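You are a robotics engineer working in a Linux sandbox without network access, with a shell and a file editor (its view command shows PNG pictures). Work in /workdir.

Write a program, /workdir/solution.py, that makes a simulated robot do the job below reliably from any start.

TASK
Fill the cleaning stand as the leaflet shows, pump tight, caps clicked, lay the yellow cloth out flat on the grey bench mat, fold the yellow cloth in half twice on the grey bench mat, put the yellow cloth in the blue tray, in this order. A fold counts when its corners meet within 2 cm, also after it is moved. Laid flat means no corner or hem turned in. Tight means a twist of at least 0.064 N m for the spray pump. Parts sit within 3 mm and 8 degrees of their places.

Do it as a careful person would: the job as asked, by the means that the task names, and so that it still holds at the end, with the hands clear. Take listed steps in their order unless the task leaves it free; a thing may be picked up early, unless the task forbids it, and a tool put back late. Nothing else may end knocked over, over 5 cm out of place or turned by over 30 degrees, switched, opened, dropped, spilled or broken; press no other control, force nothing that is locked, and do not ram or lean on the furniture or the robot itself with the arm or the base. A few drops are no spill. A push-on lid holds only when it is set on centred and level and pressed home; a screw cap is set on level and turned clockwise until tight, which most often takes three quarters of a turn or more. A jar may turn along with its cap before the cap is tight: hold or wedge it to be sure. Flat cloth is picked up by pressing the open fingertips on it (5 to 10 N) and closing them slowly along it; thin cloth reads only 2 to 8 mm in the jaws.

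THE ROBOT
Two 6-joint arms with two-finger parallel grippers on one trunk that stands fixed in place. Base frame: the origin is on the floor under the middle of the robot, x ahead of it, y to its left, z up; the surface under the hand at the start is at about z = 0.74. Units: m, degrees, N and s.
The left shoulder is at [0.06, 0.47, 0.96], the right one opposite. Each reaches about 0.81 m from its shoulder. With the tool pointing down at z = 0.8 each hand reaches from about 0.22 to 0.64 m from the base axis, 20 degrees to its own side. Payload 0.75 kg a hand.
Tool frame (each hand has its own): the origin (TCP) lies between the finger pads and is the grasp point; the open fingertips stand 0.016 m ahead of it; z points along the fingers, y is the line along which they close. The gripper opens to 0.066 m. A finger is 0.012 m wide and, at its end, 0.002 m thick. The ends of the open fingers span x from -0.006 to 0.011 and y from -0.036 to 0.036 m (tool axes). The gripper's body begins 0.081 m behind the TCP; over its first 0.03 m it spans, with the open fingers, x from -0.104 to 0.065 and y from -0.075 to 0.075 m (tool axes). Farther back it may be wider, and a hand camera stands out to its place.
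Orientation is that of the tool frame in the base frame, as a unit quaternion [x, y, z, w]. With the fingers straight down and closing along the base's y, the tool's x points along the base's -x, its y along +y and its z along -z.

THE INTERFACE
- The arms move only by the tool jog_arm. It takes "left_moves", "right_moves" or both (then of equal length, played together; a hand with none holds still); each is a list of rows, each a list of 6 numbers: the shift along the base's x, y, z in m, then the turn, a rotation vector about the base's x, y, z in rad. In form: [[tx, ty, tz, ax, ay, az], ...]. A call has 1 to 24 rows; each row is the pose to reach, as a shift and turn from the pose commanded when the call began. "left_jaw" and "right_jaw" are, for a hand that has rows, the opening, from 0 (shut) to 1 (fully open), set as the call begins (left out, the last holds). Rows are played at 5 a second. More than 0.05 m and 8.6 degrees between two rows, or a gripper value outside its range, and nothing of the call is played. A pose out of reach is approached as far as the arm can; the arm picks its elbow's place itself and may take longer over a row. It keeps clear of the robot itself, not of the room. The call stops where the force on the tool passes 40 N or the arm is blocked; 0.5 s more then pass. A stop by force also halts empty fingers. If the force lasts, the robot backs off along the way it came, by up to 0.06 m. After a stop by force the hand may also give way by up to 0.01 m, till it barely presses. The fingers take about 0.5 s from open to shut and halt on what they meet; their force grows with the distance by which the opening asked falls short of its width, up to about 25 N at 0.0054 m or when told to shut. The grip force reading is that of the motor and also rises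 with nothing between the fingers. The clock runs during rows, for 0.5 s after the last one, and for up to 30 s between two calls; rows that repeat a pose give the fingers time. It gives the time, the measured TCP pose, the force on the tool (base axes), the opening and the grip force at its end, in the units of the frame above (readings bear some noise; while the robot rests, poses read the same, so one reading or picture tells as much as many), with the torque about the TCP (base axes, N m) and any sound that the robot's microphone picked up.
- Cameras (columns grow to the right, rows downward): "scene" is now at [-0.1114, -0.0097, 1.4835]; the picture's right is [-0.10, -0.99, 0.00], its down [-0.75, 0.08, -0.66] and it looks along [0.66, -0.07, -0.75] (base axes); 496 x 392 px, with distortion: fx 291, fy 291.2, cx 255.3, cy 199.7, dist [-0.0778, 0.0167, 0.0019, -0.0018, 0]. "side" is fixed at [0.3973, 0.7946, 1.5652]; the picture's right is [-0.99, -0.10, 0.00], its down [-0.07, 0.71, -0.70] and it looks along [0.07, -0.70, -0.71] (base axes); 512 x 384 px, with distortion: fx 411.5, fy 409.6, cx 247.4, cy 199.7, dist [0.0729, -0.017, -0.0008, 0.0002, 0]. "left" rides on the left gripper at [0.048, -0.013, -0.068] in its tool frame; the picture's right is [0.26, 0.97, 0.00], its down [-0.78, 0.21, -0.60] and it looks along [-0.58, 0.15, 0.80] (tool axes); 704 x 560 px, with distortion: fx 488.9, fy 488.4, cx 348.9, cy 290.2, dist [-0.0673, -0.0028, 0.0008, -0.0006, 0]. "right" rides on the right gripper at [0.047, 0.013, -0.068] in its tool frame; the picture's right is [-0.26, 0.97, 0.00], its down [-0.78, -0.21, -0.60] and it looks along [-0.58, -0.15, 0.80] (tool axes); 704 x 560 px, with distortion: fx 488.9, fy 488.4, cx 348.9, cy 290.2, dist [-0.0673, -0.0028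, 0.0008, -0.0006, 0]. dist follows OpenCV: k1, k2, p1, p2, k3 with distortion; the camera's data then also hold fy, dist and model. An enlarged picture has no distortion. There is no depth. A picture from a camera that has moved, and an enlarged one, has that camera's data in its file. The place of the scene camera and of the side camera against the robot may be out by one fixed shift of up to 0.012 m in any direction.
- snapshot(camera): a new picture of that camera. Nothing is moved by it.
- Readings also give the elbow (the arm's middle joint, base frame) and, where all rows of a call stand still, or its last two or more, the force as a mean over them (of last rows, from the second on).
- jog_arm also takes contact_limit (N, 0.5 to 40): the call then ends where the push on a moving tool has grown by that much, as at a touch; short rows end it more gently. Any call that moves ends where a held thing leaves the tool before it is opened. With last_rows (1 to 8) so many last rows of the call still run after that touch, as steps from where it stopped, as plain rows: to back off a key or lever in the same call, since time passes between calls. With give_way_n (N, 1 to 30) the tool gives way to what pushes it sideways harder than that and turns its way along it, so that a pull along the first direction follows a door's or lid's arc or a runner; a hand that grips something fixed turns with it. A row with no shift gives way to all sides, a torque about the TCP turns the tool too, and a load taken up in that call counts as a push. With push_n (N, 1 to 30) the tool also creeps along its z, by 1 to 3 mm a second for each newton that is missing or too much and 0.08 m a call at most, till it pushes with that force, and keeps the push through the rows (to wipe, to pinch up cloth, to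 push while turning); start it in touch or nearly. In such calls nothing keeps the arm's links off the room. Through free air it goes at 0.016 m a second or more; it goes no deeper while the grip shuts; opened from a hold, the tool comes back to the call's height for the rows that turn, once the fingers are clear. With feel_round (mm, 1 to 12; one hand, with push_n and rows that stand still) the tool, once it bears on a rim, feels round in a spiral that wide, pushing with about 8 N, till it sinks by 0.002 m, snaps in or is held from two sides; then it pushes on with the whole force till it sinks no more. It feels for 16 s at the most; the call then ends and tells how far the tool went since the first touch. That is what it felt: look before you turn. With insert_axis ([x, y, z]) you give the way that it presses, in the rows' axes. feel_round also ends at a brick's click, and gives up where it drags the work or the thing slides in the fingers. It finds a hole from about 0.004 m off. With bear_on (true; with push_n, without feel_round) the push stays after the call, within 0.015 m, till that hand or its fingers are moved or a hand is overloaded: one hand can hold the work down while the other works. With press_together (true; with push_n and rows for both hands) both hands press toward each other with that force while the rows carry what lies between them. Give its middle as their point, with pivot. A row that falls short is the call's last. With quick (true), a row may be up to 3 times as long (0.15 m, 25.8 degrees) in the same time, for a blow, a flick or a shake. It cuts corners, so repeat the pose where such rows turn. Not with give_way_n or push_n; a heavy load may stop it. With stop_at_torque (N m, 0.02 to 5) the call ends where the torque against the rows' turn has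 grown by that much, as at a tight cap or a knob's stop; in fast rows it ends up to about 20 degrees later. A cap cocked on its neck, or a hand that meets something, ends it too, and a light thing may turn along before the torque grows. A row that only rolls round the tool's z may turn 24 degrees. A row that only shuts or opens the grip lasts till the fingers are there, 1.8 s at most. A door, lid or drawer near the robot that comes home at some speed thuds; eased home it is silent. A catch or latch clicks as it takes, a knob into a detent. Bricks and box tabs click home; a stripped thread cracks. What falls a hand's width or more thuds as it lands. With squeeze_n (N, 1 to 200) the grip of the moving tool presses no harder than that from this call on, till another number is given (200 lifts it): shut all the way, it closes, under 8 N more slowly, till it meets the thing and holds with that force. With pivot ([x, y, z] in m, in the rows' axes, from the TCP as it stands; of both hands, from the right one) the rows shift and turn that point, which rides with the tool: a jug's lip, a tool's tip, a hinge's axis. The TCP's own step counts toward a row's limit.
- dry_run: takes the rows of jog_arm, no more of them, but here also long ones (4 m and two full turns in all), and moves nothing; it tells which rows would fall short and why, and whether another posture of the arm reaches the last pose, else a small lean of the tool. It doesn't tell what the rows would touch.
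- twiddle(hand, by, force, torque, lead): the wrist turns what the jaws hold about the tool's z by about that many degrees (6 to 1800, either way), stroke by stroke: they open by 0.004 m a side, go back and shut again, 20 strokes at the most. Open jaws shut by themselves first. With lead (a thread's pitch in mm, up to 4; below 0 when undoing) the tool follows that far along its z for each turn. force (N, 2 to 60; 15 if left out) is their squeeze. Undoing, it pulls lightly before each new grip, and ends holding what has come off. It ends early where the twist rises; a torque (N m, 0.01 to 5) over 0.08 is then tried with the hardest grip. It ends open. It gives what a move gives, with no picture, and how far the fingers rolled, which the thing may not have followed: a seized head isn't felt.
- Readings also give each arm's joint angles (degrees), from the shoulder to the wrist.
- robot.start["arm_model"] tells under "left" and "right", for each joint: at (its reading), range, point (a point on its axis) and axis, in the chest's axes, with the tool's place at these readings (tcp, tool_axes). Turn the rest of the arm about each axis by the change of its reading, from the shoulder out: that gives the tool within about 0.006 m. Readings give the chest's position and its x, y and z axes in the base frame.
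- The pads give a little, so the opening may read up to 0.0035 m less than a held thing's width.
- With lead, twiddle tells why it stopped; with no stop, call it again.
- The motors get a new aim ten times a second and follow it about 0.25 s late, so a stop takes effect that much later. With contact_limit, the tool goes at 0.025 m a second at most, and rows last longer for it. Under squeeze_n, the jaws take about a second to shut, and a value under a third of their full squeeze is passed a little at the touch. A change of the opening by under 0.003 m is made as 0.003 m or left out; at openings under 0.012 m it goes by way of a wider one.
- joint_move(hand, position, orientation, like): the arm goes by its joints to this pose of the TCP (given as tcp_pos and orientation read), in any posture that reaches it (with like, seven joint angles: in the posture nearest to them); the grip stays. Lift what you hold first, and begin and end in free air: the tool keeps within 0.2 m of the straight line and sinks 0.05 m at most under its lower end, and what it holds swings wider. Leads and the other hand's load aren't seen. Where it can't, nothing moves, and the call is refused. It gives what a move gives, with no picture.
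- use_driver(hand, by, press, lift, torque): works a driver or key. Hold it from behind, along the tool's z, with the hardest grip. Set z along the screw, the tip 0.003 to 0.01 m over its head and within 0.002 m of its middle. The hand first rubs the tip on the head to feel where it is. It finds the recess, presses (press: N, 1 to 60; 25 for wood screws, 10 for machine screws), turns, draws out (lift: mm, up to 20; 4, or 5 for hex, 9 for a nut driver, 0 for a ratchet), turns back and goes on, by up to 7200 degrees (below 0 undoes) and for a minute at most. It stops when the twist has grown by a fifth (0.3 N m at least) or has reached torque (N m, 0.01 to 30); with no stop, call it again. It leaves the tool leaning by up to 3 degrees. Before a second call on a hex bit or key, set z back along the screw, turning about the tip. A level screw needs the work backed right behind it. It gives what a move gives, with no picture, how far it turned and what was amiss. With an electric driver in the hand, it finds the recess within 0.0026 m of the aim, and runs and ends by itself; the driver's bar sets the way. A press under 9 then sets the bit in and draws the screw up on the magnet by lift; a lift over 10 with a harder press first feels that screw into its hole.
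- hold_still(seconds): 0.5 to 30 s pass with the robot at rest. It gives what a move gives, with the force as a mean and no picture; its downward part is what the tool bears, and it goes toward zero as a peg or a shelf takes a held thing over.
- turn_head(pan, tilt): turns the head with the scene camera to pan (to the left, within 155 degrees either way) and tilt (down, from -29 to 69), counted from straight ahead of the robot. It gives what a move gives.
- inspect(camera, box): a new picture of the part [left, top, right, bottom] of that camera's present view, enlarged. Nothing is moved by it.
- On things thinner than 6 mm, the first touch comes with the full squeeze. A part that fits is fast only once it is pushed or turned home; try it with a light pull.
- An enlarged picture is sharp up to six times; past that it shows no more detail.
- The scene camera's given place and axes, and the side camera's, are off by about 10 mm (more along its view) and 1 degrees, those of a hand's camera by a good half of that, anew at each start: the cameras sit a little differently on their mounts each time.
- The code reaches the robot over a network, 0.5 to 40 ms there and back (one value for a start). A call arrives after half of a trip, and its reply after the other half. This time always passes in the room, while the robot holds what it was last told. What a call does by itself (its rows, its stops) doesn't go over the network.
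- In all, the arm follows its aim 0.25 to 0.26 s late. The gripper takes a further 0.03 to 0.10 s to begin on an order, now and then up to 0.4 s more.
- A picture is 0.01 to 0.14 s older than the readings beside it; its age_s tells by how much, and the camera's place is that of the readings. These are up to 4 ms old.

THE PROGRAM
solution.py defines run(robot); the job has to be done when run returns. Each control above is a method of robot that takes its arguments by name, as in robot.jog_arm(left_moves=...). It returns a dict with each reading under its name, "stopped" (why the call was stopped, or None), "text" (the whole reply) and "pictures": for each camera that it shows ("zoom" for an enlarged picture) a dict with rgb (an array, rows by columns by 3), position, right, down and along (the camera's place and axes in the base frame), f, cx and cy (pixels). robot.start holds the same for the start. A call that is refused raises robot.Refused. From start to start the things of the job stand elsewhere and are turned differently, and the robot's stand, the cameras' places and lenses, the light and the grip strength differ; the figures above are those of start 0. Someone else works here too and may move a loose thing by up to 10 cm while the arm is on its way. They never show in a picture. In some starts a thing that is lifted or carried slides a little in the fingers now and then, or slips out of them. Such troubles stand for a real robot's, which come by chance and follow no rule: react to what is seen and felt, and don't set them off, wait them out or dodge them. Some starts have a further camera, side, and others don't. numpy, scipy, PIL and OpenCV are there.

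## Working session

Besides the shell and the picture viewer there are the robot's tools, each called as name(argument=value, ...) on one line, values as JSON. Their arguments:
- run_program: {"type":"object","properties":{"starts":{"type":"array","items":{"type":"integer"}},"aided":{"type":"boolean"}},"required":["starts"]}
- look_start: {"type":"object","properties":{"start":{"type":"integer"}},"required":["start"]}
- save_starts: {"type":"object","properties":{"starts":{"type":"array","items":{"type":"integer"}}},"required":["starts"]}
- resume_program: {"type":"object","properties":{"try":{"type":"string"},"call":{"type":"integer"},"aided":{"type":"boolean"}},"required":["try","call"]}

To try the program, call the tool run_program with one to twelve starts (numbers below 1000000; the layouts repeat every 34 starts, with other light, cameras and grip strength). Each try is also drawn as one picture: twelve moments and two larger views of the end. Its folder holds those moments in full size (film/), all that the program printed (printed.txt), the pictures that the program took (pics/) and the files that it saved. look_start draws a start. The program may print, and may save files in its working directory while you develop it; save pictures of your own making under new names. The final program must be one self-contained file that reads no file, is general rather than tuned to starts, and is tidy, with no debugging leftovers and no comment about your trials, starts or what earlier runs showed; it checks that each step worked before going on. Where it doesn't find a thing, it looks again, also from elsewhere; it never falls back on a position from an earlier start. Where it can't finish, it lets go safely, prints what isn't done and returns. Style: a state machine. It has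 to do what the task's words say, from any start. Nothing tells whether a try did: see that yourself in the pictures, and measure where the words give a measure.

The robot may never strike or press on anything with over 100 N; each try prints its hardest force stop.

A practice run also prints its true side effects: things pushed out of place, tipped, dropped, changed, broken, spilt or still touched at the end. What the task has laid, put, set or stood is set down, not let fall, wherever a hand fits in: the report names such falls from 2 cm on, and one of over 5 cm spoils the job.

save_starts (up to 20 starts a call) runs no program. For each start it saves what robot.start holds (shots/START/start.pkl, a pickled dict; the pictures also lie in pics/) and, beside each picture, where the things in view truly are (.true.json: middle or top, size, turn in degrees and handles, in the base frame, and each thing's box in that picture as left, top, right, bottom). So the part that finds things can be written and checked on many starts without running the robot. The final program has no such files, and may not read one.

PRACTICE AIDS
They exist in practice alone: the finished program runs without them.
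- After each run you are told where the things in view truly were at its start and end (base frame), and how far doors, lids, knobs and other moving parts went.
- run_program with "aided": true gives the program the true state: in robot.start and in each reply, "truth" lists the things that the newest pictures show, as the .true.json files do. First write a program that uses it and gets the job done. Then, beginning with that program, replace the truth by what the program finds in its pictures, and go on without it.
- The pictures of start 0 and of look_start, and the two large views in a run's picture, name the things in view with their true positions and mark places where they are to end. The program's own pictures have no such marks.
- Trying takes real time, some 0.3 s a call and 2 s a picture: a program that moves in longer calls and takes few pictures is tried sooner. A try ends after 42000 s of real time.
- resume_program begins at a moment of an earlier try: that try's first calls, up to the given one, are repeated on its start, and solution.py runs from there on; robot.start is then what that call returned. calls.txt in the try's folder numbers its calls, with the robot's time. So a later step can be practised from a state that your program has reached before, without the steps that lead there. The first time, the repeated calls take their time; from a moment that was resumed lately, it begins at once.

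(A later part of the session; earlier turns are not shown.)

```bash
cd /workdir/dev && cp ../solution.py ../out/sol014.py && cat > t_dump.py <<'E'
"""replay a run with its own solution, and dump the inputs of each in-hand fit"""
import sys,os,pickle,importlib.util,cv2,numpy as np,copy
from harness import read_log
run,src=sys.argv[1:3]; D='/workdir/runs/'+run; W='/tmp/rp/'+run; os.makedirs(W,exist_ok=True); os.chdir(W)
spec=importlib.util.spec_from_file_location('sol',src); sol=importlib.util.module_from_spec(spec); sys.modules['sol']=sol; spec.loader.exec_module(sol)
class Replay:
    class Refused(Exception): pass
    def __init__(s): s.L=read_log(D); s.n=0; s.start=s.reply(0)
    def reply(s,n):
        e=dict(s.L[n][1]); e['pictures']={}
        for c,p in e['pics'].items():
            p=dict(p); im=cv2.imread(D+'/img/%04d.png'%n) if n else np.zeros((560,704,3) if c in ('left','right') else (392,496,3),np.uint8)
            p['rgb']=np.ascontiguousarray(im[...,::-1]); e['pictures'][c]=p
        return e
    def __getattr__(s,name):
        def f(**k):
            s.n+=1; assert s.L[s.n][0]==name,(s.n,s.L[s.n][0],name); return s.reply(s.n)
        return f
R=Replay(); out=[]; old=sol.Fitter.refit_load; P=lambda p:(p.p.copy(),p.R.copy())
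def refit(self,views):
    before=P(self.load.held); old(self,views)
    if len(views)==2: out.append(dict(n=R.n,name=self.load.name,hand=self.hand,height=self.load.height,before=before,after=P(self.load.held),tool=P(self.arm.pose),poses=[P(v.pose) for v in views],things={n:P(t.pose) for n,t in self.bench.things.items()}))
sol.Fitter.refit_load=refit
olds=sol.Fitter.sight_seat
def sight(self):
    s=olds(self); out[-1]['seat']=P(s); return s
sol.Fitter.sight_seat=sight
sol.Job.judge_cloth=lambda self:None
import harness; cv2.imwrite=lambda *a:None
sol.run(R); pickle.dump(out,open(D+'/fits.pkl','wb')); print(run,len(out),R.n,open('notes.txt').read()[-200:].replace('\n',' '))
E
time (for s in 105 107 108 114 116 124 126 127; do echo 014_start$s; done | OMP_NUM_THREADS=1 OPENBLAS_NUM_THREADS=1 timeout 570 xargs -P2 -I{} python3 t_dump.py {} /workdir/out/sol014.py)
```

```text
014_start107 7 223 61206494 [223 285s]   TRUE dust blower ([0.549, 0.177, 0.804], 0, 74.0, [0.745, 0.863]) None [223 285s] STATE choose dust blower [223 285s] STATE judge_cloth dust blower [223 285s] END wall 20 cpu 20 
014_start108 9 245 080268918 [245 314s]   TRUE dust blower ([0.5, 0.176, 0.804], 0, -14.0, [0.745, 0.863]) None [245 314s] STATE choose dust blower [245 314s] STATE judge_cloth dust blower [245 314s] END wall 22 cpu 22 
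014_start114 8 266 8744521 [266 380s]   TRUE dust blower ([0.549, 0.227, 0.804], 0, 135.0, [0.745, 0.863]) None [266 380s] STATE choose dust blower [266 380s] STATE judge_cloth dust blower [266 380s] END wall 65 cpu 64 
014_start116 7 268 03291529 [268 367s]   TRUE dust blower ([0.549, 0.127, 0.804], 0, 50.0, [0.745, 0.863]) None [268 367s] STATE choose dust blower [268 367s] STATE judge_cloth dust blower [268 367s] END wall 23 cpu 23 
014_start105 11 217 91636 [217 414s]   TRUE dust blower ([0.548, 0.127, 0.804], 0, 163.0, [0.745, 0.863]) None [217 414s] STATE choose dust blower [217 414s] STATE judge_cloth dust blower [217 414s] END wall 159 cpu 157 
014_start124 17 338 874663 [338 441s]   TRUE dust blower ([0.549, 0.026, 0.804], 0, -142.0, [0.745, 0.863]) None [338 441s] STATE choose dust blower [338 441s] STATE judge_cloth dust blower [338 441s] END wall 28 cpu 27 
014_start126 8 250 9148956 [250 317s]   TRUE dust blower ([0.599, 0.177, 0.804], 0, 131.0, [0.745, 0.863]) None [250 317s] STATE choose dust blower [250 317s] STATE judge_cloth dust blower [250 317s] END wall 17 cpu 17 
014_start127 10 382 8627031 [382 541s]   TRUE dust blower ([0.55, -0.024, 0.804], 0, -38.0, [0.745, 0.863]) None [382 541s] STATE choose dust blower [382 541s] STATE judge_cloth dust blower [382 541s] END wall 27 cpu 27 
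real	3m8.857s
user	5m55.038s
sys	0m3.869s
```

```bash
cd /workdir/dev && cat > t_fit.py <<'E'
import sys,glob,re
from dv import *
np.set_printoptions(precision=1,suppress=True,linewidth=200,sign=' ')
def records(pat):
    for d in sorted(glob.glob('/workdir/runs/%s_*'%pat)):
        R=Run(d.split('/')[-1]); N=open(d+'/notes.txt').read()
        for r in pickle.load(open(d+'/fits.pkl','rb')):
            vs=[masked(R,r['n']-1),masked(R,r['n'])]
            for v,p in zip(vs,r['poses']): v.pose=Pose(*p)
            z=float(re.search(r'\[%d \d+s\]   caught \[(.*)\]'%(r['n']+1),N).group(1).split()[2]) if re.search(r'\[%d \d+s\]   caught'%(r['n']+1),N) else 9
            nm=r['name']; base=MOUNTS[nm][0]
            tc=np.array(R.T[r['n']][nm]['centre'])-np.array((R.T[-1][nm] if base=='stand' else R.T[r['n']][base])['centre'])
            yield d[-3:],r,vs,z,tc,[Thing(shape_of(n),Pose(*p)) for n,p in r['things'].items()]
if __name__=='__main__':
  for s,r,vs,z,tc,others in records('014'):
    nm=r['name']
    if nm not in HOLES: continue
    sh=PARTS[nm].shape; th=Thing(sh,Pose(*r['tool'])*Pose(*r['after'])); seat=r['seat'][0]
    err=lambda t:((t.point(sh.height/2)-seat-tc)*1e3)[:2]
    ray=unit(th.pose.p-vs[0].pose.p); t2=Thing(sh,th.pose); pts=th.edges(vs[1],others)[0]; low=(th.pose.local(pts)[:,2]<0.02).sum() if len(pts) else 0
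    e=[fit_edges(Thing(sh,th.pose),[v],twists([UP*1e-6]),others) for v in vs]
    e2=fit_edges(t2,vs[1:],twists([ray*3*MM]),others)
    t3=Thing(sh,th.pose); e3=fit_edges(t3,vs[1:],twists(vs[1].pose.R.T[:2]*3*MM),others)
    print(s,r['n'],nm[-6:],'z%+.0f'%z,'err',err(th),'e %.2f %.2f'%tuple(e),'pts',len(pts),low,'ray',ray,'sh %.1f e %.2f'%((t2.pose.p-th.pose.p)@ray*1e3,e2),'free',vs[1].pose.R.T[:2]@(t3.pose.p-th.pose.p)*1e3,'%.2f'%e3)
E
python3 t_fit.py
```

```text
105 33 bottle z-2 err [ 0.4  0.5] e 0.90 0.86 pts 92 46 ray [ 0.3 -0.1 -1. ] sh -0.6 e 0.83 free [ 0.  -0.4] 0.87
105 131  brush z+8 err [-1.8 -0.2] e 0.85 0.82 pts 54 30 ray [ 0.2 -0.2 -1. ] sh -0.5 e 0.84 free [-0.2 -0.8] 0.84
105 135  brush z-2 err [-1.3  0.7] e 0.89 0.73 pts 55 31 ray [ 0.2 -0.1 -1. ] sh 2.0 e 0.70 free [ 0.4 -0.6] 0.85
105 149 b tube z+4 err [-139.   200.5] e 0.58 0.46 pts 79 40 ray [ 0.  -0.3 -1. ] sh -2.5 e 0.51 free [-1.6 -1.6] 0.58
105 154 b tube z+3 err [-138.5  197.8] e 0.63 0.18 pts 80 41 ray [ 0.  -0.2 -1. ] sh -1.5 e 0.28 free [-0.5 -1.2] 0.28
105 159 b tube z+6 err [-138.   200.7] e 0.64 0.52 pts 86 36 ray [ 0.  -0.2 -1. ] sh -1.0 e 0.78 free [-0.2 -1. ] 0.76
105 163 b tube z+9 err [-138.9  201.3] e 0.67 0.52 pts 71 40 ray [-0.  -0.6 -0.8] sh -0.3 e 0.54 free [-0.4 -1.8] 0.82
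105 167 b tube z+15 err [-138.8  200.5] e 0.68 0.82 pts 57 40 ray [-0.  -0.6 -0.8] sh -0.0 e 0.80 free [-0.  0.] 0.78
105 171 b tube z+15 err [-138.9  200.8] e 0.00 0.77 pts 63 41 ray [-0.  -0.6 -0.8] sh 0.0 e 0.77 free [-0.   0.1] 0.79
105 211 blower z+2 err [ 1.7 -0.1] e 0.59 0.49 pts 68 41 ray [ 0.3 -0.2 -0.9] sh -0.7 e 0.49 free [-0.3 -0.7] 0.50
107 33 bottle z-3 err [-1.8  0.3] e 0.91 0.83 pts 111 44 ray [ 0.3 -0.1 -0.9] sh -0.1 e 0.82 free [ 0.4 -0.4] 0.86
107 164  brush z-2 err [-1.6  0.2] e 0.88 0.87 pts 53 31 ray [ 0.2 -0.2 -1. ] sh 0.7 e 0.87 free [ 0.2 -0.4] 0.86
107 178 b tube z-1 err [-0.2  0.2] e 0.81 0.50 pts 74 40 ray [ 0.2 -0.2 -1. ] sh -1.5 e 0.55 free [-0.7 -0.8] 0.57
107 217 blower z-3 err [-0.4  0.1] e 0.72 0.59 pts 79 40 ray [ 0.1 -0.3 -0.9] sh 0.2 e 0.59 free [ 0.7 -1.3] 0.82
108 33 bottle z-2 err [ 0.8 -0.2] e 0.92 0.91 pts 96 44 ray [ 0.3 -0.  -1. ] sh 0.8 e 0.91 free [ 0.   0.5] 0.91
108 180  brush z-2 err [ 0.3 -0.7] e 0.88 0.86 pts 50 31 ray [ 0.1 -0.2 -1. ] sh 0.2 e 0.86 free [ 0.1  0. ] 0.86
108 194 b tube z+7 err [-0.5  2. ] e 0.81 0.22 pts 81 41 ray [ 0.  -0.3 -1. ] sh 0.3 e 0.27 free [ 2.  -1.4] 0.71
108 198 b tube z+6 err [-0.2 -0.8] e 0.83 0.45 pts 78 40 ray [ 0.  -0.3 -1. ] sh -2.0 e 0.70 free [-1.1 -1. ] 0.76
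108 202 b tube z-2 err [ 0.3 -0.5] e 0.79 0.68 pts 76 42 ray [ 0.1 -0.3 -1. ] sh -1.3 e 0.72 free [-0.5 -0.9] 0.70
108 239 blower z-2 err [ 1.5  0.7] e 0.68 0.50 pts 68 39 ray [ 0.   0.3 -1. ] sh -1.0 e 0.63 free [ 0.8 -0.2] 0.80
114 33 bottle z-1 err [ 0.4 -0.6] e 0.92 0.47 pts 98 45 ray [ 0.1 -0.3 -1. ] sh -1.4 e 0.86 free [-1.1 -0.6] 0.86
114 184  brush z-2 err [-1.1  0.3] e 0.81 0.85 pts 53 31 ray [ 0.2 -0.3 -1. ] sh 0.7 e 0.77 free [ 0.  -0.7] 0.87
114 198 b tube z-2 err [-0.2 -0.9] e 0.71 0.30 pts 81 40 ray [ 0.1 -0.3 -1. ] sh -3.5 e 0.48 free [-1.8 -2. ] 0.63
114 239 blower z+3 err [ 0.7  0.7] e 0.65 0.56 pts 72 40 ray [ 0.   0.3 -1. ] sh -1.3 e 0.68 free [ 0.3 -1.1] 0.72
114 260 blower z-2 err [ 2.2 -0.9] e 0.42 0.45 pts 65 38 ray [ 0.   0.3 -0.9] sh -1.6 e 0.53 free [ 0.8 -1.5] 0.57
116 33 bottle z-2 err [-2.3  0.8] e 0.88 0.58 pts 95 46 ray [ 0.3 -0.  -0.9] sh -1.4 e 0.65 free [ 0.5 -0.9] 0.87
116 212  brush z-2 err [ 0.7  0.3] e 0.87 0.86 pts 48 30 ray [ 0.1 -0.3 -1. ] sh -0.4 e 0.86 free [-0.1 -0.5] 0.85
116 226 b tube z-0 err [-0.   0.3] e 0.75 0.48 pts 77 40 ray [ 0.2 -0.3 -0.9] sh -1.8 e 0.61 free [-0.7 -1.1] 0.58
116 262 blower z-4 err [-0.9 -0.4] e 0.78 0.72 pts 77 39 ray [-0.1  0.2 -1. ] sh -1.0 e 0.81 free [-0.1 -0.9] 0.84
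124 33 bottle z-2 err [-0.8  0.1] e 0.93 0.86 pts 88 43 ray [ 0.4 -0.2 -0.9] sh 0.2 e 0.86 free [ 0.1  0. ] 0.86
124 215  brush z-3 err [-1.1  0.1] e 0.88 0.76 pts 50 31 ray [ 0.1 -0.4 -0.9] sh -0.1 e 0.78 free [-0.1 -1.1] 0.86
124 230 b tube z-1 err [-1.  -2.1] e 0.80 0.17 pts 110 41 ray [-0.1  0.1 -1. ] sh -1.1 e 0.16 free [-2. -2.] 0.69
124 280 blower z+6 err [ 3.2  2.3] e 0.68 0.16 pts 30 30 ray [ 0.5  0.4 -0.7] sh -1.3 e 0.24 free [ 2.9  0.5] 0.71
124 284 blower z+5 err [ 2.5  1.7] e 0.71 0.15 pts 31 30 ray [ 0.5  0.4 -0.8] sh -0.2 e 0.14 free [ 3.2  0.6] 0.78
124 288 blower z+5 err [ 2.3  1. ] e 0.75 0.15 pts 31 28 ray [ 0.5  0.4 -0.8] sh 0.7 e 0.17 free [-0.5 -0.5] 0.18
124 292 blower z+6 err [ 1.5  1.9] e 0.73 0.22 pts 33 23 ray [ 0.5  0.4 -0.7] sh 0.2 e 0.22 free [-0.2 -1.6] 0.38
124 296 blower z+6 err [ 2.4  1.2] e 0.78 0.52 pts 42 10 ray [ 0.5  0.4 -0.7] sh 0.3 e 0.52 free [-0.1  0.7] 0.46
124 300 blower z+6 err [ 2.8  1.7] e 0.79 0.64 pts 56 10 ray [ 0.6  0.4 -0.7] sh 0.5 e 0.68 free [-0.3 -1. ] 0.63
124 320 blower z+5 err [ 0.3  1.2] e 0.55 0.34 pts 33 33 ray [ 0.5  0.4 -0.8] sh -0.7 e 0.35 free [ 1.9 -1.7] 0.61
124 324 blower z+5 err [ 1.2  1.1] e 0.68 0.27 pts 29 21 ray [ 0.5  0.4 -0.8] sh 0.4 e 0.26 free [ 0.8 -2.1] 0.55
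124 328 blower z+6 err [ 1.6  2.2] e 0.62 0.04 pts 38 9 ray [ 0.5  0.4 -0.7] sh -0.1 e 0.07 free [ 3.   0.7] 0.34
124 332 blower z-3 err [ 2.4  2. ] e 0.59 0.29 pts 47 6 ray [ 0.5  0.4 -0.7] sh 0.3 e 0.25 free [-0.4 -2.1] 0.33
126 33 bottle z-3 err [-0.6 -1.4] e 0.87 0.85 pts 102 45 ray [ 0.4 -0.  -0.9] sh -0.6 e 0.83 free [ 0.1 -0.4] 0.85
126 172  brush z-4 err [-0.6  0.8] e 0.87 0.85 pts 51 30 ray [ 0.1 -0.3 -0.9] sh -0.0 e 0.85 free [-0.1 -1. ] 0.86
126 186 b tube z-1 err [-0.3  0.1] e 0.82 0.79 pts 76 40 ray [ 0.3  0.4 -0.8] sh -1.3 e 0.87 free [ 0.3 -0.9] 0.84
126 244 blower z-3 err [ 2.1  1.9] e 0.64 0.31 pts 47 39 ray [ 0.4  0.4 -0.8] sh -1.1 e 0.34 free [ 2.  -1.7] 0.65
127 33 bottle z-1 err [ 0.6  0.4] e 0.89 0.76 pts 42 37 ray [ 0.7 -0.3 -0.7] sh 0.9 e 0.80 free [ 0.4  0.4] 0.82
127 283  brush z+8 err [-0.6  0.1] e 0.86 0.58 pts 18 8 ray [ 0.6  0.4 -0.7] sh 0.4 e 0.60 free [-0.2  0.1] 0.60
127 287  brush z-4 err [-1.1 -0.3] e 0.85 0.68 pts 20 12 ray [ 0.6  0.4 -0.7] sh 0.0 e 0.68 free [ 0.  -0.2] 0.71
127 301 b tube z-5 err [ 0.6  0.4] e 0.82 0.21 pts 48 34 ray [ 0.5  0.5 -0.7] sh -2.8 e 0.65 free [ 1.6 -0.2] 0.68
127 351 blower z+5 err [ 2.7  0.7] e 0.68 0.31 pts 56 38 ray [ 0.5  0.3 -0.8] sh -2.6 e 0.51 free [ 1.4  0.5] 0.68
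127 372 blower z+6 err [ 3.9  1.6] e 0.80 0.11 pts 72 43 ray [ 0.5  0.4 -0.8] sh -6.4 e 0.64 free [ 2.8 -0.9] 0.66
127 376 blower z-2 err [ 4.1  1.5] e 0.75 0.21 pts 77 35 ray [ 0.5  0.4 -0.7] sh -4.5 e 0.61 free [ 2.6 -0.7] 0.70
```

```bash
cd /workdir/dev && cat > t_fit2.py <<'E'
from t_fit import *
def footed(thing,views,others):
    ray=unit(thing.pose.p-views[0].pose.p); side=unit(np.cross(ray,thing.pose.p-views[1].pose.p))
    t=Thing(thing.shape,thing.pose)
    take_best(t,views[1:],grid_of(twists(np.outer(np.arange(-7,4.1,0.7)*MM,ray)),twists(np.outer(np.arange(-2,2.1,0.5)*MM,side))),others)
    e=fit_edges(t,views[1:],twists([ray*1.5*MM,side*0.7*MM]),others,(1.2,0.9))
    return t,e,(t.pose.p-thing.pose.p)@ray*1e3,(t.pose.p-thing.pose.p)@side*1e3,angle_between(ray,thing.pose.p-views[1].pose.p)/DEG
E=[]
for s,r,vs,z,tc,others in records('014'):
    nm=r['name']; sh=PARTS[nm].shape; th=Thing(sh,Pose(*r['tool'])*Pose(*r['after'])); seat=r['seat'][0]
    ref=seat if nm in HOLES else Thing(shape_of(MOUNTS[nm][0]),Pose(*r['things'][MOUNTS[nm][0]])).point(shape_of(MOUNTS[nm][0]).height/2)
    err=lambda t:((t.point(sh.height/2)-ref-tc)*1e3)[:2]
    e0=fit_edges(Thing(sh,th.pose),vs[1:],twists([UP*1e-6]),others); t,e,a,b,ang=footed(th,vs,others)
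    if length(err(th))<20 and nm in HOLES: E.append((length(err(th)),length(err(t))))
    if abs(a)>1.5 or abs(b)>1 or z>1: print(s,r['n'],nm[-6:],'z%+.0f'%z,err(th),err(t),'e %.2f %.2f'%(e0,e),'n',len(th.edges(vs[1],others)[0]),'ray %.1f side %.1f ang %.0f'%(a,b,ang))
print(np.sqrt((np.array(E)**2).mean(0)).round(2).tolist())
E
python3 t_fit2.py
```

```text
105 60 y pump z-1 [ 0.7  1.3] [-0.6  1.6] e 0.00 0.00 n 0 ray -7.0 side -2.0 ang 37
105 131  brush z+8 [-1.8 -0.2] [-2.  -0.2] e 0.82 0.84 n 54 ray -1.4 side 0.3 ang 37
105 149 b tube z+4 [-139.   200.5] [-139.2  201.2] e 0.46 0.58 n 79 ray -1.5 side -0.3 ang 48
105 154 b tube z+3 [-138.5  197.8] [-139.6  201. ] e 0.18 0.43 n 80 ray -6.7 side -2.2 ang 46
105 159 b tube z+6 [-138.   200.7] [-137.5  200. ] e 0.52 0.62 n 86 ray -2.4 side 1.3 ang 46
105 163 b tube z+9 [-138.9  201.3] [-138.   201.4] e 0.52 0.78 n 71 ray -1.8 side 1.4 ang 60
105 167 b tube z+15 [-138.8  200.5] [-139.1  200.6] e 0.82 0.82 n 57 ray 0.3 side -0.5 ang 62
105 171 b tube z+15 [-138.9  200.8] [-139.3  200.8] e 0.77 0.72 n 63 ray 0.6 side -0.7 ang 63
105 211 blower z+2 [ 1.7 -0.1] [-0.3  0.8] e 0.49 0.61 n 68 ray -6.4 side 0.0 ang 29
107 192 en cap z+1 [-0.3 -0.2] [-0.2  0.9] e 0.47 0.00 n 9 ray -5.6 side 2.0 ang 48
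107 217 blower z-3 [-0.4  0.1] [ 0.2 -0.5] e 0.59 0.87 n 79 ray -0.9 side 1.2 ang 46
108 194 b tube z+7 [-0.5  2. ] [ 0.9  0.1] e 0.22 0.84 n 81 ray 0.3 side 2.3 ang 49
108 198 b tube z+6 [-0.2 -0.8] [-0.7  0. ] e 0.45 0.72 n 78 ray -0.8 side -0.8 ang 48
108 216 en cap z+2 [-0.7  0.9] [-0.8  0.8] e 0.33 0.76 n 13 ray 1.0 side -0.3 ang 50
114 66 y pump z-3 [-1.4 -1.1] [-1.3 -0.4] e 0.70 0.44 n 119 ray -1.9 side -0.3 ang 64
114 163 ue cap z-2 [ 1.3  2. ] [ 0.2  1.6] e 0.23 0.76 n 32 ray -3.4 side 0.3 ang 29
114 198 b tube z-2 [-0.2 -0.9] [-0.5 -0.1] e 0.30 0.53 n 81 ray -2.6 side -0.1 ang 50
114 212 en cap z+1 [-0.4 -0. ] [ 0.2 -0.4] e 0.46 0.64 n 20 ray -0.6 side 1.0 ang 50
114 239 blower z+3 [ 0.7  0.7] [ 0.7 -0.1] e 0.56 0.61 n 72 ray -3.1 side -0.1 ang 42
114 260 blower z-2 [ 2.2 -0.9] [ 2.2 -1.8] e 0.45 0.54 n 65 ray -2.3 side 0.2 ang 41
116 60 y pump z-3 [-0.7 -0.5] [-0.4  0.4] e 0.46 0.86 n 87 ray -2.7 side -0.4 ang 64
116 226 b tube z-0 [-0.   0.3] [-0.2  0.7] e 0.48 0.65 n 77 ray -2.6 side 0.4 ang 43
116 262 blower z-4 [-0.9 -0.4] [-0.7 -0.4] e 0.72 0.84 n 77 ray -1.6 side -0.3 ang 52
124 48 y pump z-3 [ 0.4  0.2] [-2.   1.6] e 0.00 0.00 n 0 ray -7.0 side -2.0 ang 30
124 96 y pump z-2 [-0.3 -0.9] [-2.3  0.5] e 0.53 0.73 n 92 ray -4.0 side -1.1 ang 30
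124 230 b tube z-1 [-1.  -2.1] [-0.9 -0.1] e 0.17 0.75 n 110 ray -1.5 side -2.2 ang 50
124 280 blower z+6 [ 3.2  2.3] [-1.2 -0.8] e 0.16 0.68 n 30 ray -6.5 side 1.4 ang 24
124 284 blower z+5 [ 2.5  1.7] [-2.4 -1.7] e 0.15 0.78 n 31 ray -7.3 side 1.5 ang 23
124 288 blower z+5 [ 2.3  1. ] [-2.9 -2.6] e 0.15 0.69 n 31 ray -7.2 side 2.1 ang 23
124 292 blower z+6 [ 1.5  1.9] [-3.8 -1.8] e 0.22 0.71 n 33 ray -7.4 side 2.0 ang 24
124 296 blower z+6 [ 2.4  1.2] [ 3.2  1.3] e 0.52 0.64 n 42 ray -0.7 side -1.6 ang 24
124 300 blower z+6 [ 2.8  1.7] [ 3.4  1.7] e 0.64 0.68 n 56 ray -0.3 side -1.0 ang 25
124 320 blower z+5 [ 0.3  1.2] [-1.6 -0.5] e 0.34 0.62 n 33 ray -5.2 side -1.1 ang 24
124 324 blower z+5 [ 1.2  1.1] [-0.7 -0.7] e 0.27 0.50 n 29 ray -6.3 side -2.1 ang 23
124 328 blower z+6 [ 1.6  2.2] [-3.6 -1.2] e 0.04 0.28 n 38 ray -7.0 side 2.0 ang 24
124 332 blower z-3 [ 2.4  2. ] [-3.3 -1.8] e 0.29 0.39 n 47 ray -7.7 side 2.2 ang 24
126 48 y pump z-3 [ 0.6 -0.8] [ 0.2  0.9] e 0.44 0.77 n 92 ray -2.3 side -1.0 ang 64
126 200 en cap z+9 [ 0.4 -0.3] [ 0.3 -0.1] e 0.80 0.79 n 32 ray -0.1 side -0.1 ang 60
126 244 blower z-3 [ 2.1  1.9] [-0.9 -0.5] e 0.31 0.64 n 47 ray -7.1 side -0.3 ang 21
127 257 ue cap z-6 [-1.4 -0.8] [-0.6 -1. ] e 0.34 0.79 n 27 ray 2.2 side -0.7 ang 23
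127 283  brush z+8 [-0.6  0.1] [ 0.1  0.4] e 0.58 0.69 n 18 ray 0.7 side -0.3 ang 21
127 301 b tube z-5 [ 0.6  0.4] [-1.1 -1.3] e 0.21 0.68 n 48 ray -3.2 side 0.3 ang 31
127 317 en cap z+2 [ 1.8 -0.2] [ 1.6 -0.5] e 0.58 0.65 n 23 ray 0.7 side 0.4 ang 54
127 351 blower z+5 [ 2.7  0.7] [ 0.9 -0.4] e 0.31 0.69 n 56 ray -2.1 side 1.0 ang 23
127 372 blower z+6 [ 3.9  1.6] [ 0.4 -0.9] e 0.11 0.67 n 72 ray -7.1 side -0.3 ang 25
127 376 blower z-2 [ 4.1  1.5] [ 0.4 -1.2] e 0.21 0.69 n 77 ray -6.6 side 0.1 ang 26
[1.97, 1.79]
```

```bash
cd /workdir/dev && cat > t_fit3.py <<'E'
from t_fit import *
import copy
recs=[x for x in records('014') if x[1]['name'] in HOLES]
def refit(r,vs,others,sh):
    tool,held=Pose(*r['tool']),Pose(*r['after']); th=Thing(sh,tool*held); pivot=tool.R@held.R[:,2]*r['height']; x,y,z=tool.R.T
    fr=twists([x*1.5*MM,y*0.5*MM,z*1.5*MM],[y*2.5*DEG,x*0.7*DEG,z*0.7*DEG],pivot)
    fit_edges(th,vs,fr,others); e=fit_edges(th,vs,fr,others); return th,e
for nm in ('dust blower','swab tube','spray bottle'):
  for k in (1,0.985,0.97,0.955,0.94):
    sh=copy.deepcopy(PARTS[nm].shape); sh.profile[:,0]*=k; sh.marks[:,0]*=k; E=[]
    for s,r,vs,z,tc,others in recs:
        if r['name']!=nm or (s=='105' and nm=='swab tube') or (s=='124' and r['n'] in (288,292,300,324,328)): continue
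        th,e=refit(r,vs,others,sh); d=(th.point(sh.height/2)-r['seat'][0]-tc)*1e3; ray=unit(th.pose.p-vs[0].pose.p)
        E.append([length(d[:2])**2,d@ray]+[fit_edges(Thing(sh,th.pose),[v],twists([UP*1e-6]),others) for v in vs])
    E=np.array(E); print(nm,k,len(E),'rms %.2f along ray %.2f±%.2f hand %.2f scene %.2f'%(E[:,0].mean()**.5,E[:,1].mean(),E[:,1].std(),E[:,2].mean(),E[:,3].mean()))
E
python3 t_fit3.py; grep -h -A3 "hover dust blower" ../runs/014_*/notes.txt | grep width | cut -c1-60 | head -5
```

```text
dust blower 1 15 rms 3.03 along ray -47.04±6.64 hand 0.67 scene 0.37
dust blower 0.985 15 rms 2.66 along ray -47.50±6.60 hand 0.69 scene 0.43
dust blower 0.97 15 rms 2.36 along ray -48.07±6.67 hand 0.73 scene 0.46
dust blower 0.955 15 rms 1.96 along ray -48.75±6.73 hand 0.79 scene 0.52
dust blower 0.94 15 rms 1.53 along ray -49.47±6.62 hand 0.82 scene 0.58
swab tube 1 9 rms 1.25 along ray -34.58±3.28 hand 0.82 scene 0.44
swab tube 0.985 9 rms 1.35 along ray -35.36±3.38 hand 0.81 scene 0.52
swab tube 0.97 9 rms 1.57 along ray -35.96±3.47 hand 0.80 scene 0.51
swab tube 0.955 9 rms 1.81 along ray -36.44±3.57 hand 0.81 scene 0.53
swab tube 0.94 9 rms 2.08 along ray -37.01±3.69 hand 0.80 scene 0.47
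spray bottle 1 8 rms 1.34 along ray -38.12±3.81 hand 0.90 scene 0.76
spray bottle 0.985 8 rms 1.53 along ray -38.69±3.87 hand 0.90 scene 0.79
spray bottle 0.97 8 rms 1.82 along ray -39.23±3.95 hand 0.90 scene 0.70
spray bottle 0.955 8 rms 2.14 along ray -39.76±4.03 hand 0.91 scene 0.63
spray bottle 0.94 8 rms 2.50 along ray -40.29±4.13 hand 0.90 scene 0.58
[207 403s]   width 40.599999999999994 45.193291582274725
[213 275s]   width 40.599999999999994 45.193291582274725
[235 302s]   width 39.199999999999996 45.193291582274725
[234 339s]   width 40.300000000000004 45.193291582274725
[256 371s]   width 40.099999999999994 45.193291582274725
```

```bash
cd /workdir/dev && cat > t_fit4.py <<'E'
exec(open('t_fit3.py').read().split('for nm in')[0])
nm='dust blower'
for ks in ((1,1,.94,.94,.94,.94,1),(1,1,.96,.91,.91,.96,1),(1,1,.92,.9,.9,.92,1),(.92,)*7,(.9,)*7,(.88,)*7,(.96,.96,.92,.9,.9,.92,.96)):
    sh=copy.deepcopy(PARTS[nm].shape); sh.profile[2:9,0]*=ks; sh.profile[1,0]*=ks[0]; E=[]
    for s,r,vs,z,tc,others in recs:
        if r['name']!=nm or (s=='124' and r['n'] in (288,292,300,324,328)): continue
        th,e=refit(r,vs,others,sh); d=(th.point(sh.height/2)-r['seat'][0]-tc)*1e3; ray=unit(th.pose.p-vs[0].pose.p)
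        E.append([length(d[:2])**2,d[:2]@unit(ray[:2]),d[2]-59]+[fit_edges(Thing(sh,th.pose),[v],twists([UP*1e-6]),others) for v in vs])
    E=np.array(E); print(ks,'rms %.2f along %.2f±%.2f z %.1f hand %.2f scene %.2f'%(E[:,0].mean()**.5,E[:,1].mean(),E[:,1].std(),E[:,2].mean(),E[:,3].mean(),E[:,4].mean()))
    if ks[0]==.9 or ks[2]==.92 and ks[0]==1:
        ims=[]
        for s,r,vs,z,tc,others in recs:
            if (s,r['n']) in (('124',284),('114',239),('127',372)):
                th,e=refit(r,vs,others,sh)
                for v in vs:
                    im=bgr(v,1,0.7); dots(im,v,th,(0,255,0),1,others)
                    if v.camera=='scene':
                        c=v.project(th.point(0.04)[None])[0].astype(int); im=cv2.resize(im[max(c[1]-100,0):c[1]+100,max(c[0]-125,0):c[0]+125],(704,560))
                    f='/workdir/out/i%d.png'%len(ims); cv2.imwrite(f,im); ims.append(f)
        import subprocess; subprocess.run(['python3','mont.py','/workdir/out/m%d.png'%(ks[0]==1),'2','600']+ims)
E
python3 t_fit4.py
```

```text
(1, 1, 0.94, 0.94, 0.94, 0.94, 1) rms 2.01 along 0.81±1.65 z 0.2 hand 0.71 scene 0.46
(1, 1, 0.96, 0.91, 0.91, 0.96, 1) rms 2.08 along 0.50±1.83 z 0.3 hand 0.71 scene 0.41
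(1, 1, 0.92, 0.9, 0.9, 0.92, 1) rms 2.08 along -0.28±1.84 z 1.0 hand 0.66 scene 0.48
(0.92, 0.92, 0.92, 0.92, 0.92, 0.92, 0.92) rms 1.41 along -0.29±1.09 z 0.5 hand 0.81 scene 0.60
(0.9, 0.9, 0.9, 0.9, 0.9, 0.9, 0.9) rms 1.83 along -1.20±1.05 z 0.9 hand 0.78 scene 0.54
(0.88, 0.88, 0.88, 0.88, 0.88, 0.88, 0.88) rms 2.49 along -2.06±1.05 z 1.4 hand 0.74 scene 0.47
(0.96, 0.96, 0.92, 0.9, 0.9, 0.92, 0.96) rms 1.84 along -0.55±1.51 z 0.9 hand 0.72 scene 0.56
```

View /workdir/out/m1.png

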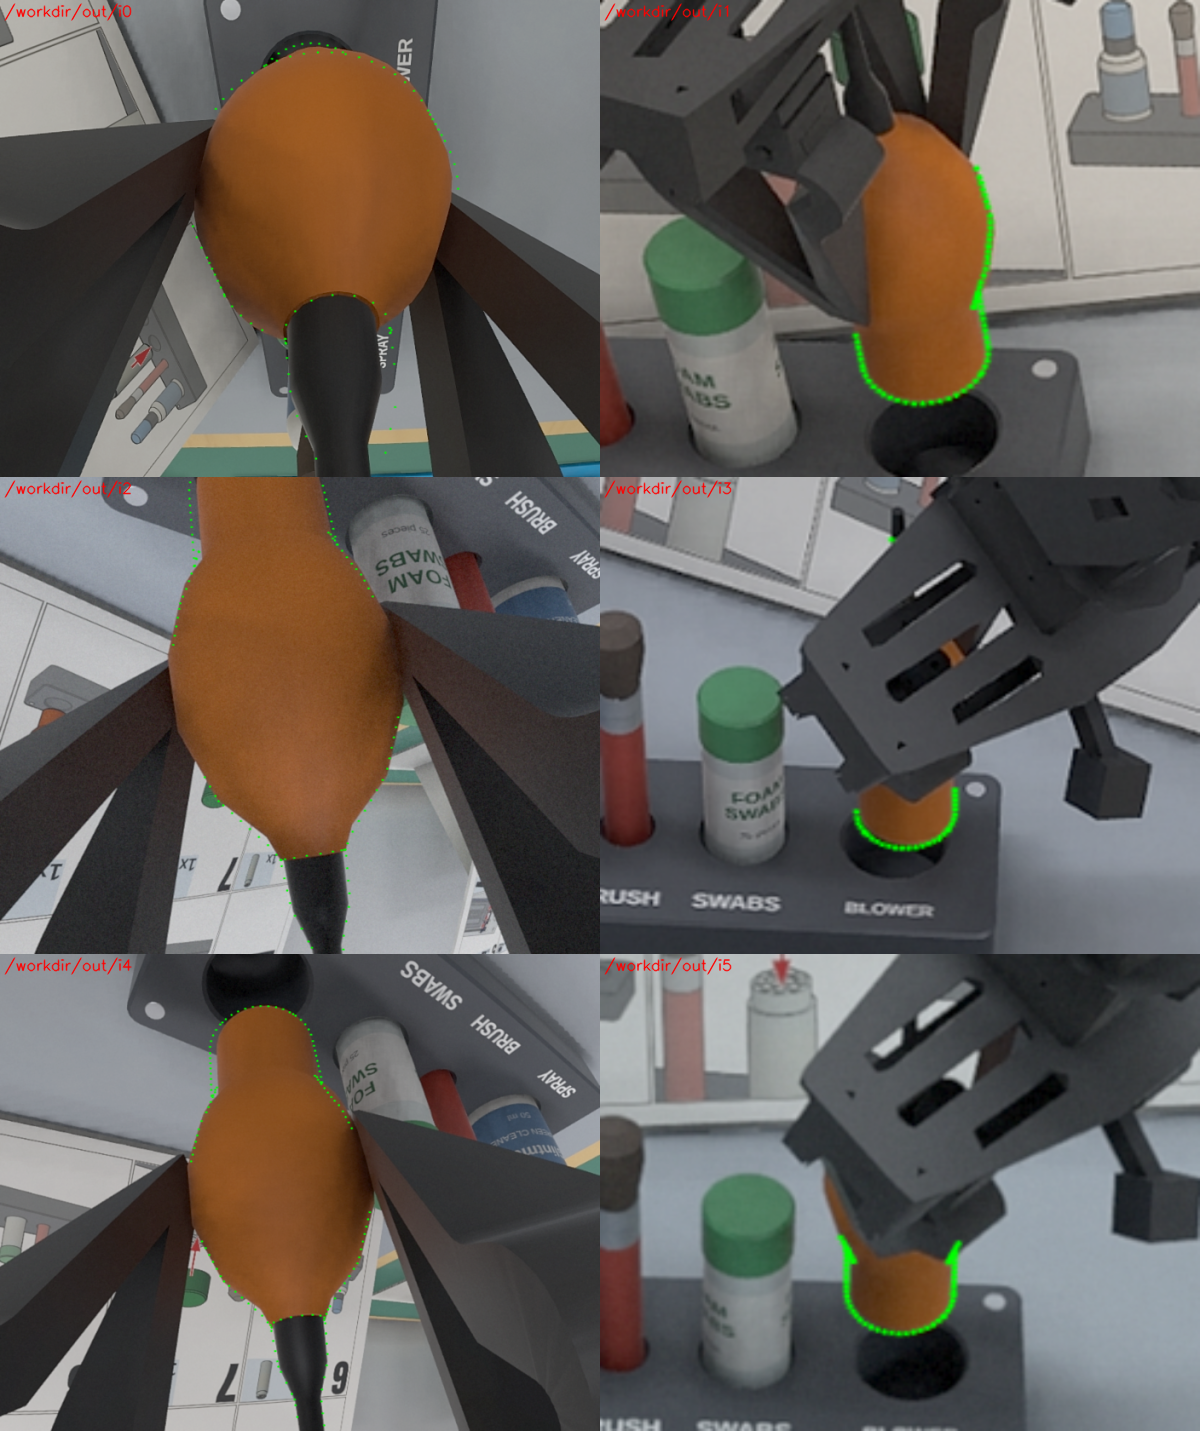

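```bash
cd /workdir/dev && cat > t_fit5.py <<'E'
exec(open('t_fit3.py').read().split('for nm in')[0])
class Sq(Turned):
    def __init__(s,shape,k): s.__dict__.update(shape.__dict__); s.k=np.array(k)
    def edges(s,eye):
        p,t=Turned.edges(s,eye/s.k); return p*s.k,unit(t*s.k)
for nm,kk in (('dust blower',[(1,.93,1),(1,.91,1),(1,.89,1),(1,.87,1),(1.04,.91,1),(1.04,.89,1),(1.08,.89,1)]),('swab tube',[(1,1,1),(1,.98,1),(1,.96,1),(1,1,.98),(1,1,1.02)])):
  for k in kk:
    sh=Sq(PARTS[nm].shape,k); E=[]
    for s,r,vs,z,tc,others in recs:
        if r['name']!=nm or (s=='124' and r['n'] in (288,292,300,324,328)) or (s=='105' and nm=='swab tube'): continue
        th,e=refit(r,vs,others,sh); d=(th.point(sh.height/2)-r['seat'][0]-tc)*1e3; ray=unit(th.pose.p-vs[0].pose.p)
        E.append([length(d[:2])**2,d[:2]@unit(ray[:2]),d[2]-sh.height*500]+[fit_edges(Thing(sh,th.pose),[v],twists([UP*1e-6]),others) for v in vs])
    E=np.array(E); print(k,'rms %.2f along %.2f±%.2f z %.1f hand %.2f scene %.2f'%(E[:,0].mean()**.5,E[:,1].mean(),E[:,1].std(),E[:,2].mean(),E[:,3].mean(),E[:,4].mean()))
E
python3 t_fit5.py
```

```text
(1, 0.93, 1) rms 1.36 along 0.81±0.80 z 0.0 hand 0.88 scene 0.57
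(1, 0.91, 1) rms 0.94 along 0.10±0.55 z 0.3 hand 0.88 scene 0.69
(1, 0.89, 1) rms 1.07 along -0.52±0.55 z 0.6 hand 0.87 scene 0.71
(1, 0.87, 1) rms 1.52 along -1.17±0.61 z 1.0 hand 0.84 scene 0.68
(1.04, 0.91, 1) rms 1.21 along 0.77±0.57 z -0.0 hand 0.86 scene 0.55
(1.04, 0.89, 1) rms 0.96 along 0.14±0.60 z 0.3 hand 0.84 scene 0.62
(1.08, 0.89, 1) rms 1.25 along 0.62±0.83 z 0.2 hand 0.79 scene 0.54
(1, 1, 1) rms 1.25 along -0.03±0.95 z 0.1 hand 0.82 scene 0.44
(1, 0.98, 1) rms 1.33 along -0.42±0.97 z 0.6 hand 0.79 scene 0.51
(1, 0.96, 1) rms 1.48 along -0.74±1.02 z 1.0 hand 0.77 scene 0.50
(1, 1, 0.98) rms 1.24 along -0.04±0.96 z 1.3 hand 0.80 scene 0.54
(1, 1, 1.02) rms 1.36 along -0.08±1.10 z -0.7 hand 0.80 scene 0.42
```

```bash
cd /workdir/dev && grep -n -B3 -A3 "Trouble" ../runs/014_start114/notes.txt | head -24 | cut -c1-150; python3 - <<'E'
from harness import read_log
import numpy as np,glob
for d in sorted(glob.glob('/workdir/runs/01[34]_*')):
    T={}; out=[]; w={}
    for k,e in read_log(d):
        for t in e.get('truth',[]):
            c=np.array(t['centre']); n=t['name']
            if n in T and n!='yellow cloth':
                dd=np.linalg.norm((c-T[n])[:2])
                if 0.004<dd<0.125 and abs(c[2]-T[n][2])<0.004: out.append((e['n'],n,int(dd*1e3)))
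            T[n]=c
    print(d[-12:],out[:6])
print(list(T))
E
```

```text
15-[39 53s] STATE choose spray bottle
16-[39 53s] STATE fetch spray pump
17-[41 78s]   hover spray pump 0.8333333333333334 [-0.49  3.78  0.6 ]
18:[41 78s] Trouble in fetch: the spray pump needs another grip.
19-[41 78s] STATE recover spray pump
20-[48 84s] STATE choose spray pump
21-[48 84s] STATE fetch spray pump
22-[50 108s]   hover spray pump 0.15566037735849056 [-6.21  4.74  0.06]
23:[50 108s] Trouble in fetch: the spray pump is not where it was.
24-[50 108s] STATE recover spray pump
25-[57 114s] STATE choose spray pump
26-[57 114s] STATE fetch spray pump
--
95-[135 218s]   twisted 30 0.08 [ 7.03 -7.24 -1.75] [-2.2 -4.9 11.7] 0.0211
96-[136 218s]   TRUE twist Tz 0.09 lag 0.83 pump 130.0 bottle -130.0 rel -100.0 z 0.804 0.787 tilt 4 4
97-[137 221s]   < jog_arm stopped in row 6 (left hand): the held thing left the tool; the commanded pose is now the measured one | stopped in row 6 (l
98:[137 221s] Trouble in tighten: the pump has slipped in the fingers.
99-[137 221s] STATE recover spray pump
100-[144 230s] STATE choose spray pump
101-[144 230s] STATE tighten spray pump
--
183-[240 348s]   caught [1.69 3.21 2.74]
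184-[241 350s]   in [4.63 5.67 3.9 ]
185-[245 353s]   mounted dust blower 0.8088235294117647 [-1.26 -1.13 17.39] 13.478069776978986Traceback (most recent call last):
  File "<stdin>", line 7, in <module>
KeyError: 'centre'
```

```bash
cd /workdir/dev && cat > t_moved.py <<'E'
from harness import read_log
import numpy as np,glob,sys
for d in sorted(sum((glob.glob('/workdir/runs/%s_*'%p) for p in sys.argv[1:]),[])):
    T={}; out=[]; w={}
    for k,e in read_log(d):
        for t in e.get('truth',[]):
            if 'centre' not in t: continue
            c=np.array(t['centre']); n=t['name']
            if n in T and n!='yellow cloth':
                dd=np.linalg.norm((c-T[n])[:2])
                if 0.005<dd<0.125 and abs(c[2]-T[n][2])<0.003 and c[2]<0.81: out.append((e['n'],n[-6:],int(dd*1e3)))
            T[n]=c
    print(d[-12:],out[:7])
print(list(T))
E
python3 t_moved.py 013 014; sed -n 26,29p ../runs/014_start114/notes.txt | cut -c1-150; grep -m1 found ../runs/014_start114/notes.txt | cut -c1-400
```

```text
s/013_start1 []
/013_start10 [(84, 'y pump', 7), (98, 'y pump', 6), (113, 'y pump', 5)]
/013_start15 []
/013_start16 [(80, 'y pump', 5), (100, 'y pump', 5)]
/013_start25 [(46, 'y pump', 42), (84, 'y pump', 5), (92, 'y pump', 5), (108, 'y pump', 5), (117, 'y pump', 5), (137, 'y pump', 5)]
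/013_start38 [(102, 'y pump', 5), (103, 'y pump', 5)]
/013_start71 [(45, 'y pump', 80)]
s/013_start8 [(105, 'y pump', 5), (168, 'y pump', 7), (231, 'en cap', 79)]
014_start105 [(45, 'y pump', 79)]
014_start107 [(89, 'y pump', 5), (115, 'y pump', 5), (128, 'y pump', 5)]
014_start108 [(102, 'y pump', 5), (127, 'y pump', 5), (143, 'y pump', 5)]
014_start114 [(51, 'y pump', 11), (61, 'y pump', 5), (108, 'y pump', 6)]
014_start116 [(46, 'y pump', 23), (98, 'y pump', 6), (100, 'y pump', 7), (121, 'y pump', 6), (123, 'y pump', 5), (127, 'y pump', 5), (140, 'y pump', 5)]
014_start124 [(125, 'y pump', 6), (141, 'y pump', 5), (143, 'y pump', 5), (147, 'y pump', 5), (155, 'y pump', 5), (157, 'y pump', 5), (173, 'y pump', 6)]
014_start126 [(63, 'y pump', 5), (81, 'y pump', 5), (104, 'y pump', 7), (136, 'y pump', 5)]
014_start127 [(125, 'y pump', 5), (134, 'y pump', 6), (187, 'y pump', 5), (210, 'y pump', 6), (212, 'y pump', 5), (219, 'y pump', 5)]
['spray bottle', 'swab tube', 'dust blower', 'dust brush', 'spray pump', 'blue cap', 'green cap', 'yellow cloth', 'drilled block', 'blue tray', 'phone frame', 'glass back', 'large parts board', 'press bar', 'thumb nut', 'press parts board', 'press pad', 'leaflet', 'phone battery', 'ribbon cable']
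[57 114s] STATE fetch spray pump
[59 118s]   hover spray pump 0.7903930131004366 [-8.8  -2.96  2.46]
[60 119s]   at [-2.02 -2.57 -0.11]
[61 120s]   width 21.5 22.4
[25 23s]   found [('blower', [-2.8, 1.9, -3.4]), (' brush', [-2.8, 1.1, -1.5]), ('en cap', [-1.8, 1.9, -2.3]), ('ue cap', [-1.9, 1.8, -1.8]), ('bottle', [-1.4, 2.8, -2.4]), ('y pump', [-3.6, -0.7, -1.2]), ('b tube', [-2.0, 2.0, -4.0])] missing set()
```

```bash
cd /workdir && for r in 014_start105 014_start116 013_start71; do awk '/STATE fetch spray pump/{p=1} /STATE mount spray pump/{p=0} p' runs/$r/notes.txt | grep -v "STATE" | head -8 | cut -c1-110; echo; done; grep -n "swab" runs/014_start105/notes.txt | grep -i "trouble" | cut -c1-120 | head -5; ls runs/014_start105/state; sed -n 1,40p dev/t_plan.py
```

```text
[41 71s]   hover spray pump 0.7823834196891192 [ 0.2  -0.37 -0.4 ]
[42 73s]   at [ 0.16  1.32 -1.16]
[43 74s]   width 21.3 22.4
[46 77s]   in hand 0.7784810126582279 [-1.18  2.55  1.32] 1.039924689694124
[53 88s]   hover spray pump 0.7572815533980582 [-1.61  1.38 -1.76]
[54 90s]   at [-0.82  0.53  0.32]
[55 92s]   width 21.0 22.4
[78 148s]   hover spray pump 0.06951871657754011 [ -7.95 -12.81  -0.  ]

[42 63s]   hover spray pump 0.8212765957446808 [-0.36  0.08  1.36]
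[43 64s]   at [-0.09 -0.01  1.41]
[44 66s]   width 21.4 22.4
[47 70s]   in hand 0.7133757961783439 [-0.94  0.52 -0.82] 0.6488394167877607
[54 83s]   hover spray pump 0.7365853658536585 [ 1.85  0.9  -2.49]
[55 84s]   at [0.38 0.59 1.21]
[56 86s]   width 21.1 22.4

[41 69s]   hover spray pump 0.7743589743589744 [ 0.25  0.56 -0.66]
[42 70s]   at [-0.34  0.13  0.9 ]
[43 72s]   width 21.3 22.4
[46 75s]   in hand 0.8017241379310345 [-0.87  0.27  2.09] 0.7651350358873095
[53 86s]   hover spray pump 0.680952380952381 [-0.14 -3.33 -0.43]
[54 88s]   at [-0.53 -0.82  0.17]
[55 90s]   width 21.3 22.4

105:[173 343s] Trouble in mount: the swab tube does not go into its place.
109:[185 360s] Trouble in fetch: no grip on the swab tube is within reach.
113:[188 360s] Trouble in fetch: no grip on the swab tube is within reach.
117:[191 360s] Trouble in fetch: no grip on the swab tube is within reach.
121:[194 360s] Trouble in fetch: no grip on the swab tube is within reach.
0025.pkl
0039.pkl
0066.pkl
0141.pkl
0217.pkl
0220.pkl
0248.pkl
0276.pkl
0303.pkl
0329.pkl
0352.pkl
"""plan the whole stand phase on all layouts, from the true places"""
from dv import *
from tab import truth
import time,sys
np.set_printoptions(precision=0,suppress=True,linewidth=200)
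def layout(s):
    T=truth(s); b=Bench(None)
    tr=np.array(T['blue tray']['centre']) if 'blue tray' in T else np.array(T['grey bench mat']['top'])-[0.15,0.31,0]; tr[2]=TABLE
    b.things['stand']=Thing(FIXTURES['stand'][0],Pose(tr+[0.097,0.577,0],rot_z(-np.pi/2))); b.things['tray']=Thing(FIXTURES['tray'][0],Pose(tr,np.eye(3)))
    L=T.get('leaflet',dict(centre=tr+[0.28,0.5,0],yaw=-90)); yaw=(L['yaw']+90)*DEG; R=rot_z(yaw)@rot_y(-70*DEG)
    b.things['leaflet']=Thing(LEAFLET,Pose(at_height(L['centre'],0.8725)-0.048*heading(yaw),R))
    B=T['drilled block']; b.things['block']=Thing(FIXTURES['block'][0],Pose(at_height(B['centre'],TABLE),rot_z(B['yaw']*DEG)))
    b.things['post']=Thing(POST,Pose(at_height(2*np.array(B['centre'])-T['dust brush']['centre'],TABLE),np.eye(3)))
    for n,P in PARTS.items():
        t=T[n]
        if n=='spray pump':
            p=Pose([0,0,TABLE],rot_z(t['yaw']*DEG))*P.rests[0].pose; p=p.shifted((t['centre']-p.world(UP*0.044))*[1,1,0])
        else: p=Pose(at_height(t['centre'],t['foot_top_z'][0]),np.eye(3))
        b.things[n]=Thing(P.shape,p)
    d=CELLS-tr; b.mat=(d[...,0]>-0.187)&(d[...,1]>-0.13)&(d[...,1]<0.755)
    m=np.zeros(b.mat.shape,np.uint8); C=np.array(T['yellow cloth']['corners']+T['yellow cloth']['own_corners'])
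    cv2.fillConvexPoly(m,cv2.convexHull(np.rint((C[:,:2]-CELLS[0,0,:2])/CELL)[:,::-1].astype(np.int32)),1)
    b.heap=np.minimum(0.006*m+ndimage.distance_transform_edt(m)*CELL,0.055); return b,tr
if __name__=='__main__':
  for s in (map(int,sys.argv[1:]) if len(sys.argv)>1 else range(34)):
    b,tr=layout(s); F=Fitter(b); out='%2d %.2f '%(s,tr[1]); t0=time.time(); cur=dict(PARKED)
    for name in MOUNTS:
        out+='| '
        for k in range(3):
            try: t,d=F.plan(name)
            except Trouble as e: out+='FAIL '; d=True; break
            out+='%s%d/%d:%d '%(t.hand[0].upper(),round(angle_between(t.pick.tool.R[:,2],-UP)/DEG),round(angle_between(t.place.tool.R[:,2],-UP)/DEG),t.cost)
            try:
                F.planner.route(t.hand,cur[t.hand],t.pick.tool*HOVER,t.grip.opening(t.pick.gap))
                F.planner.route(t.hand,t.pick.tool.shifted(UP*0.03),t.place.tool.shifted(UP*(0.025+entry_of(name)*d)),t.grip.width,t.grip)
            except Trouble as e: out+='NOROUTE '
            cur=dict(PARKED); cur[t.hand]=t.place.tool*HOVER
            b.things[name].pose=t.place.tool*t.grip.held
            if d: break
        b.things[name].pose=seat_of(name,b.things[MOUNTS[name][0]])
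```

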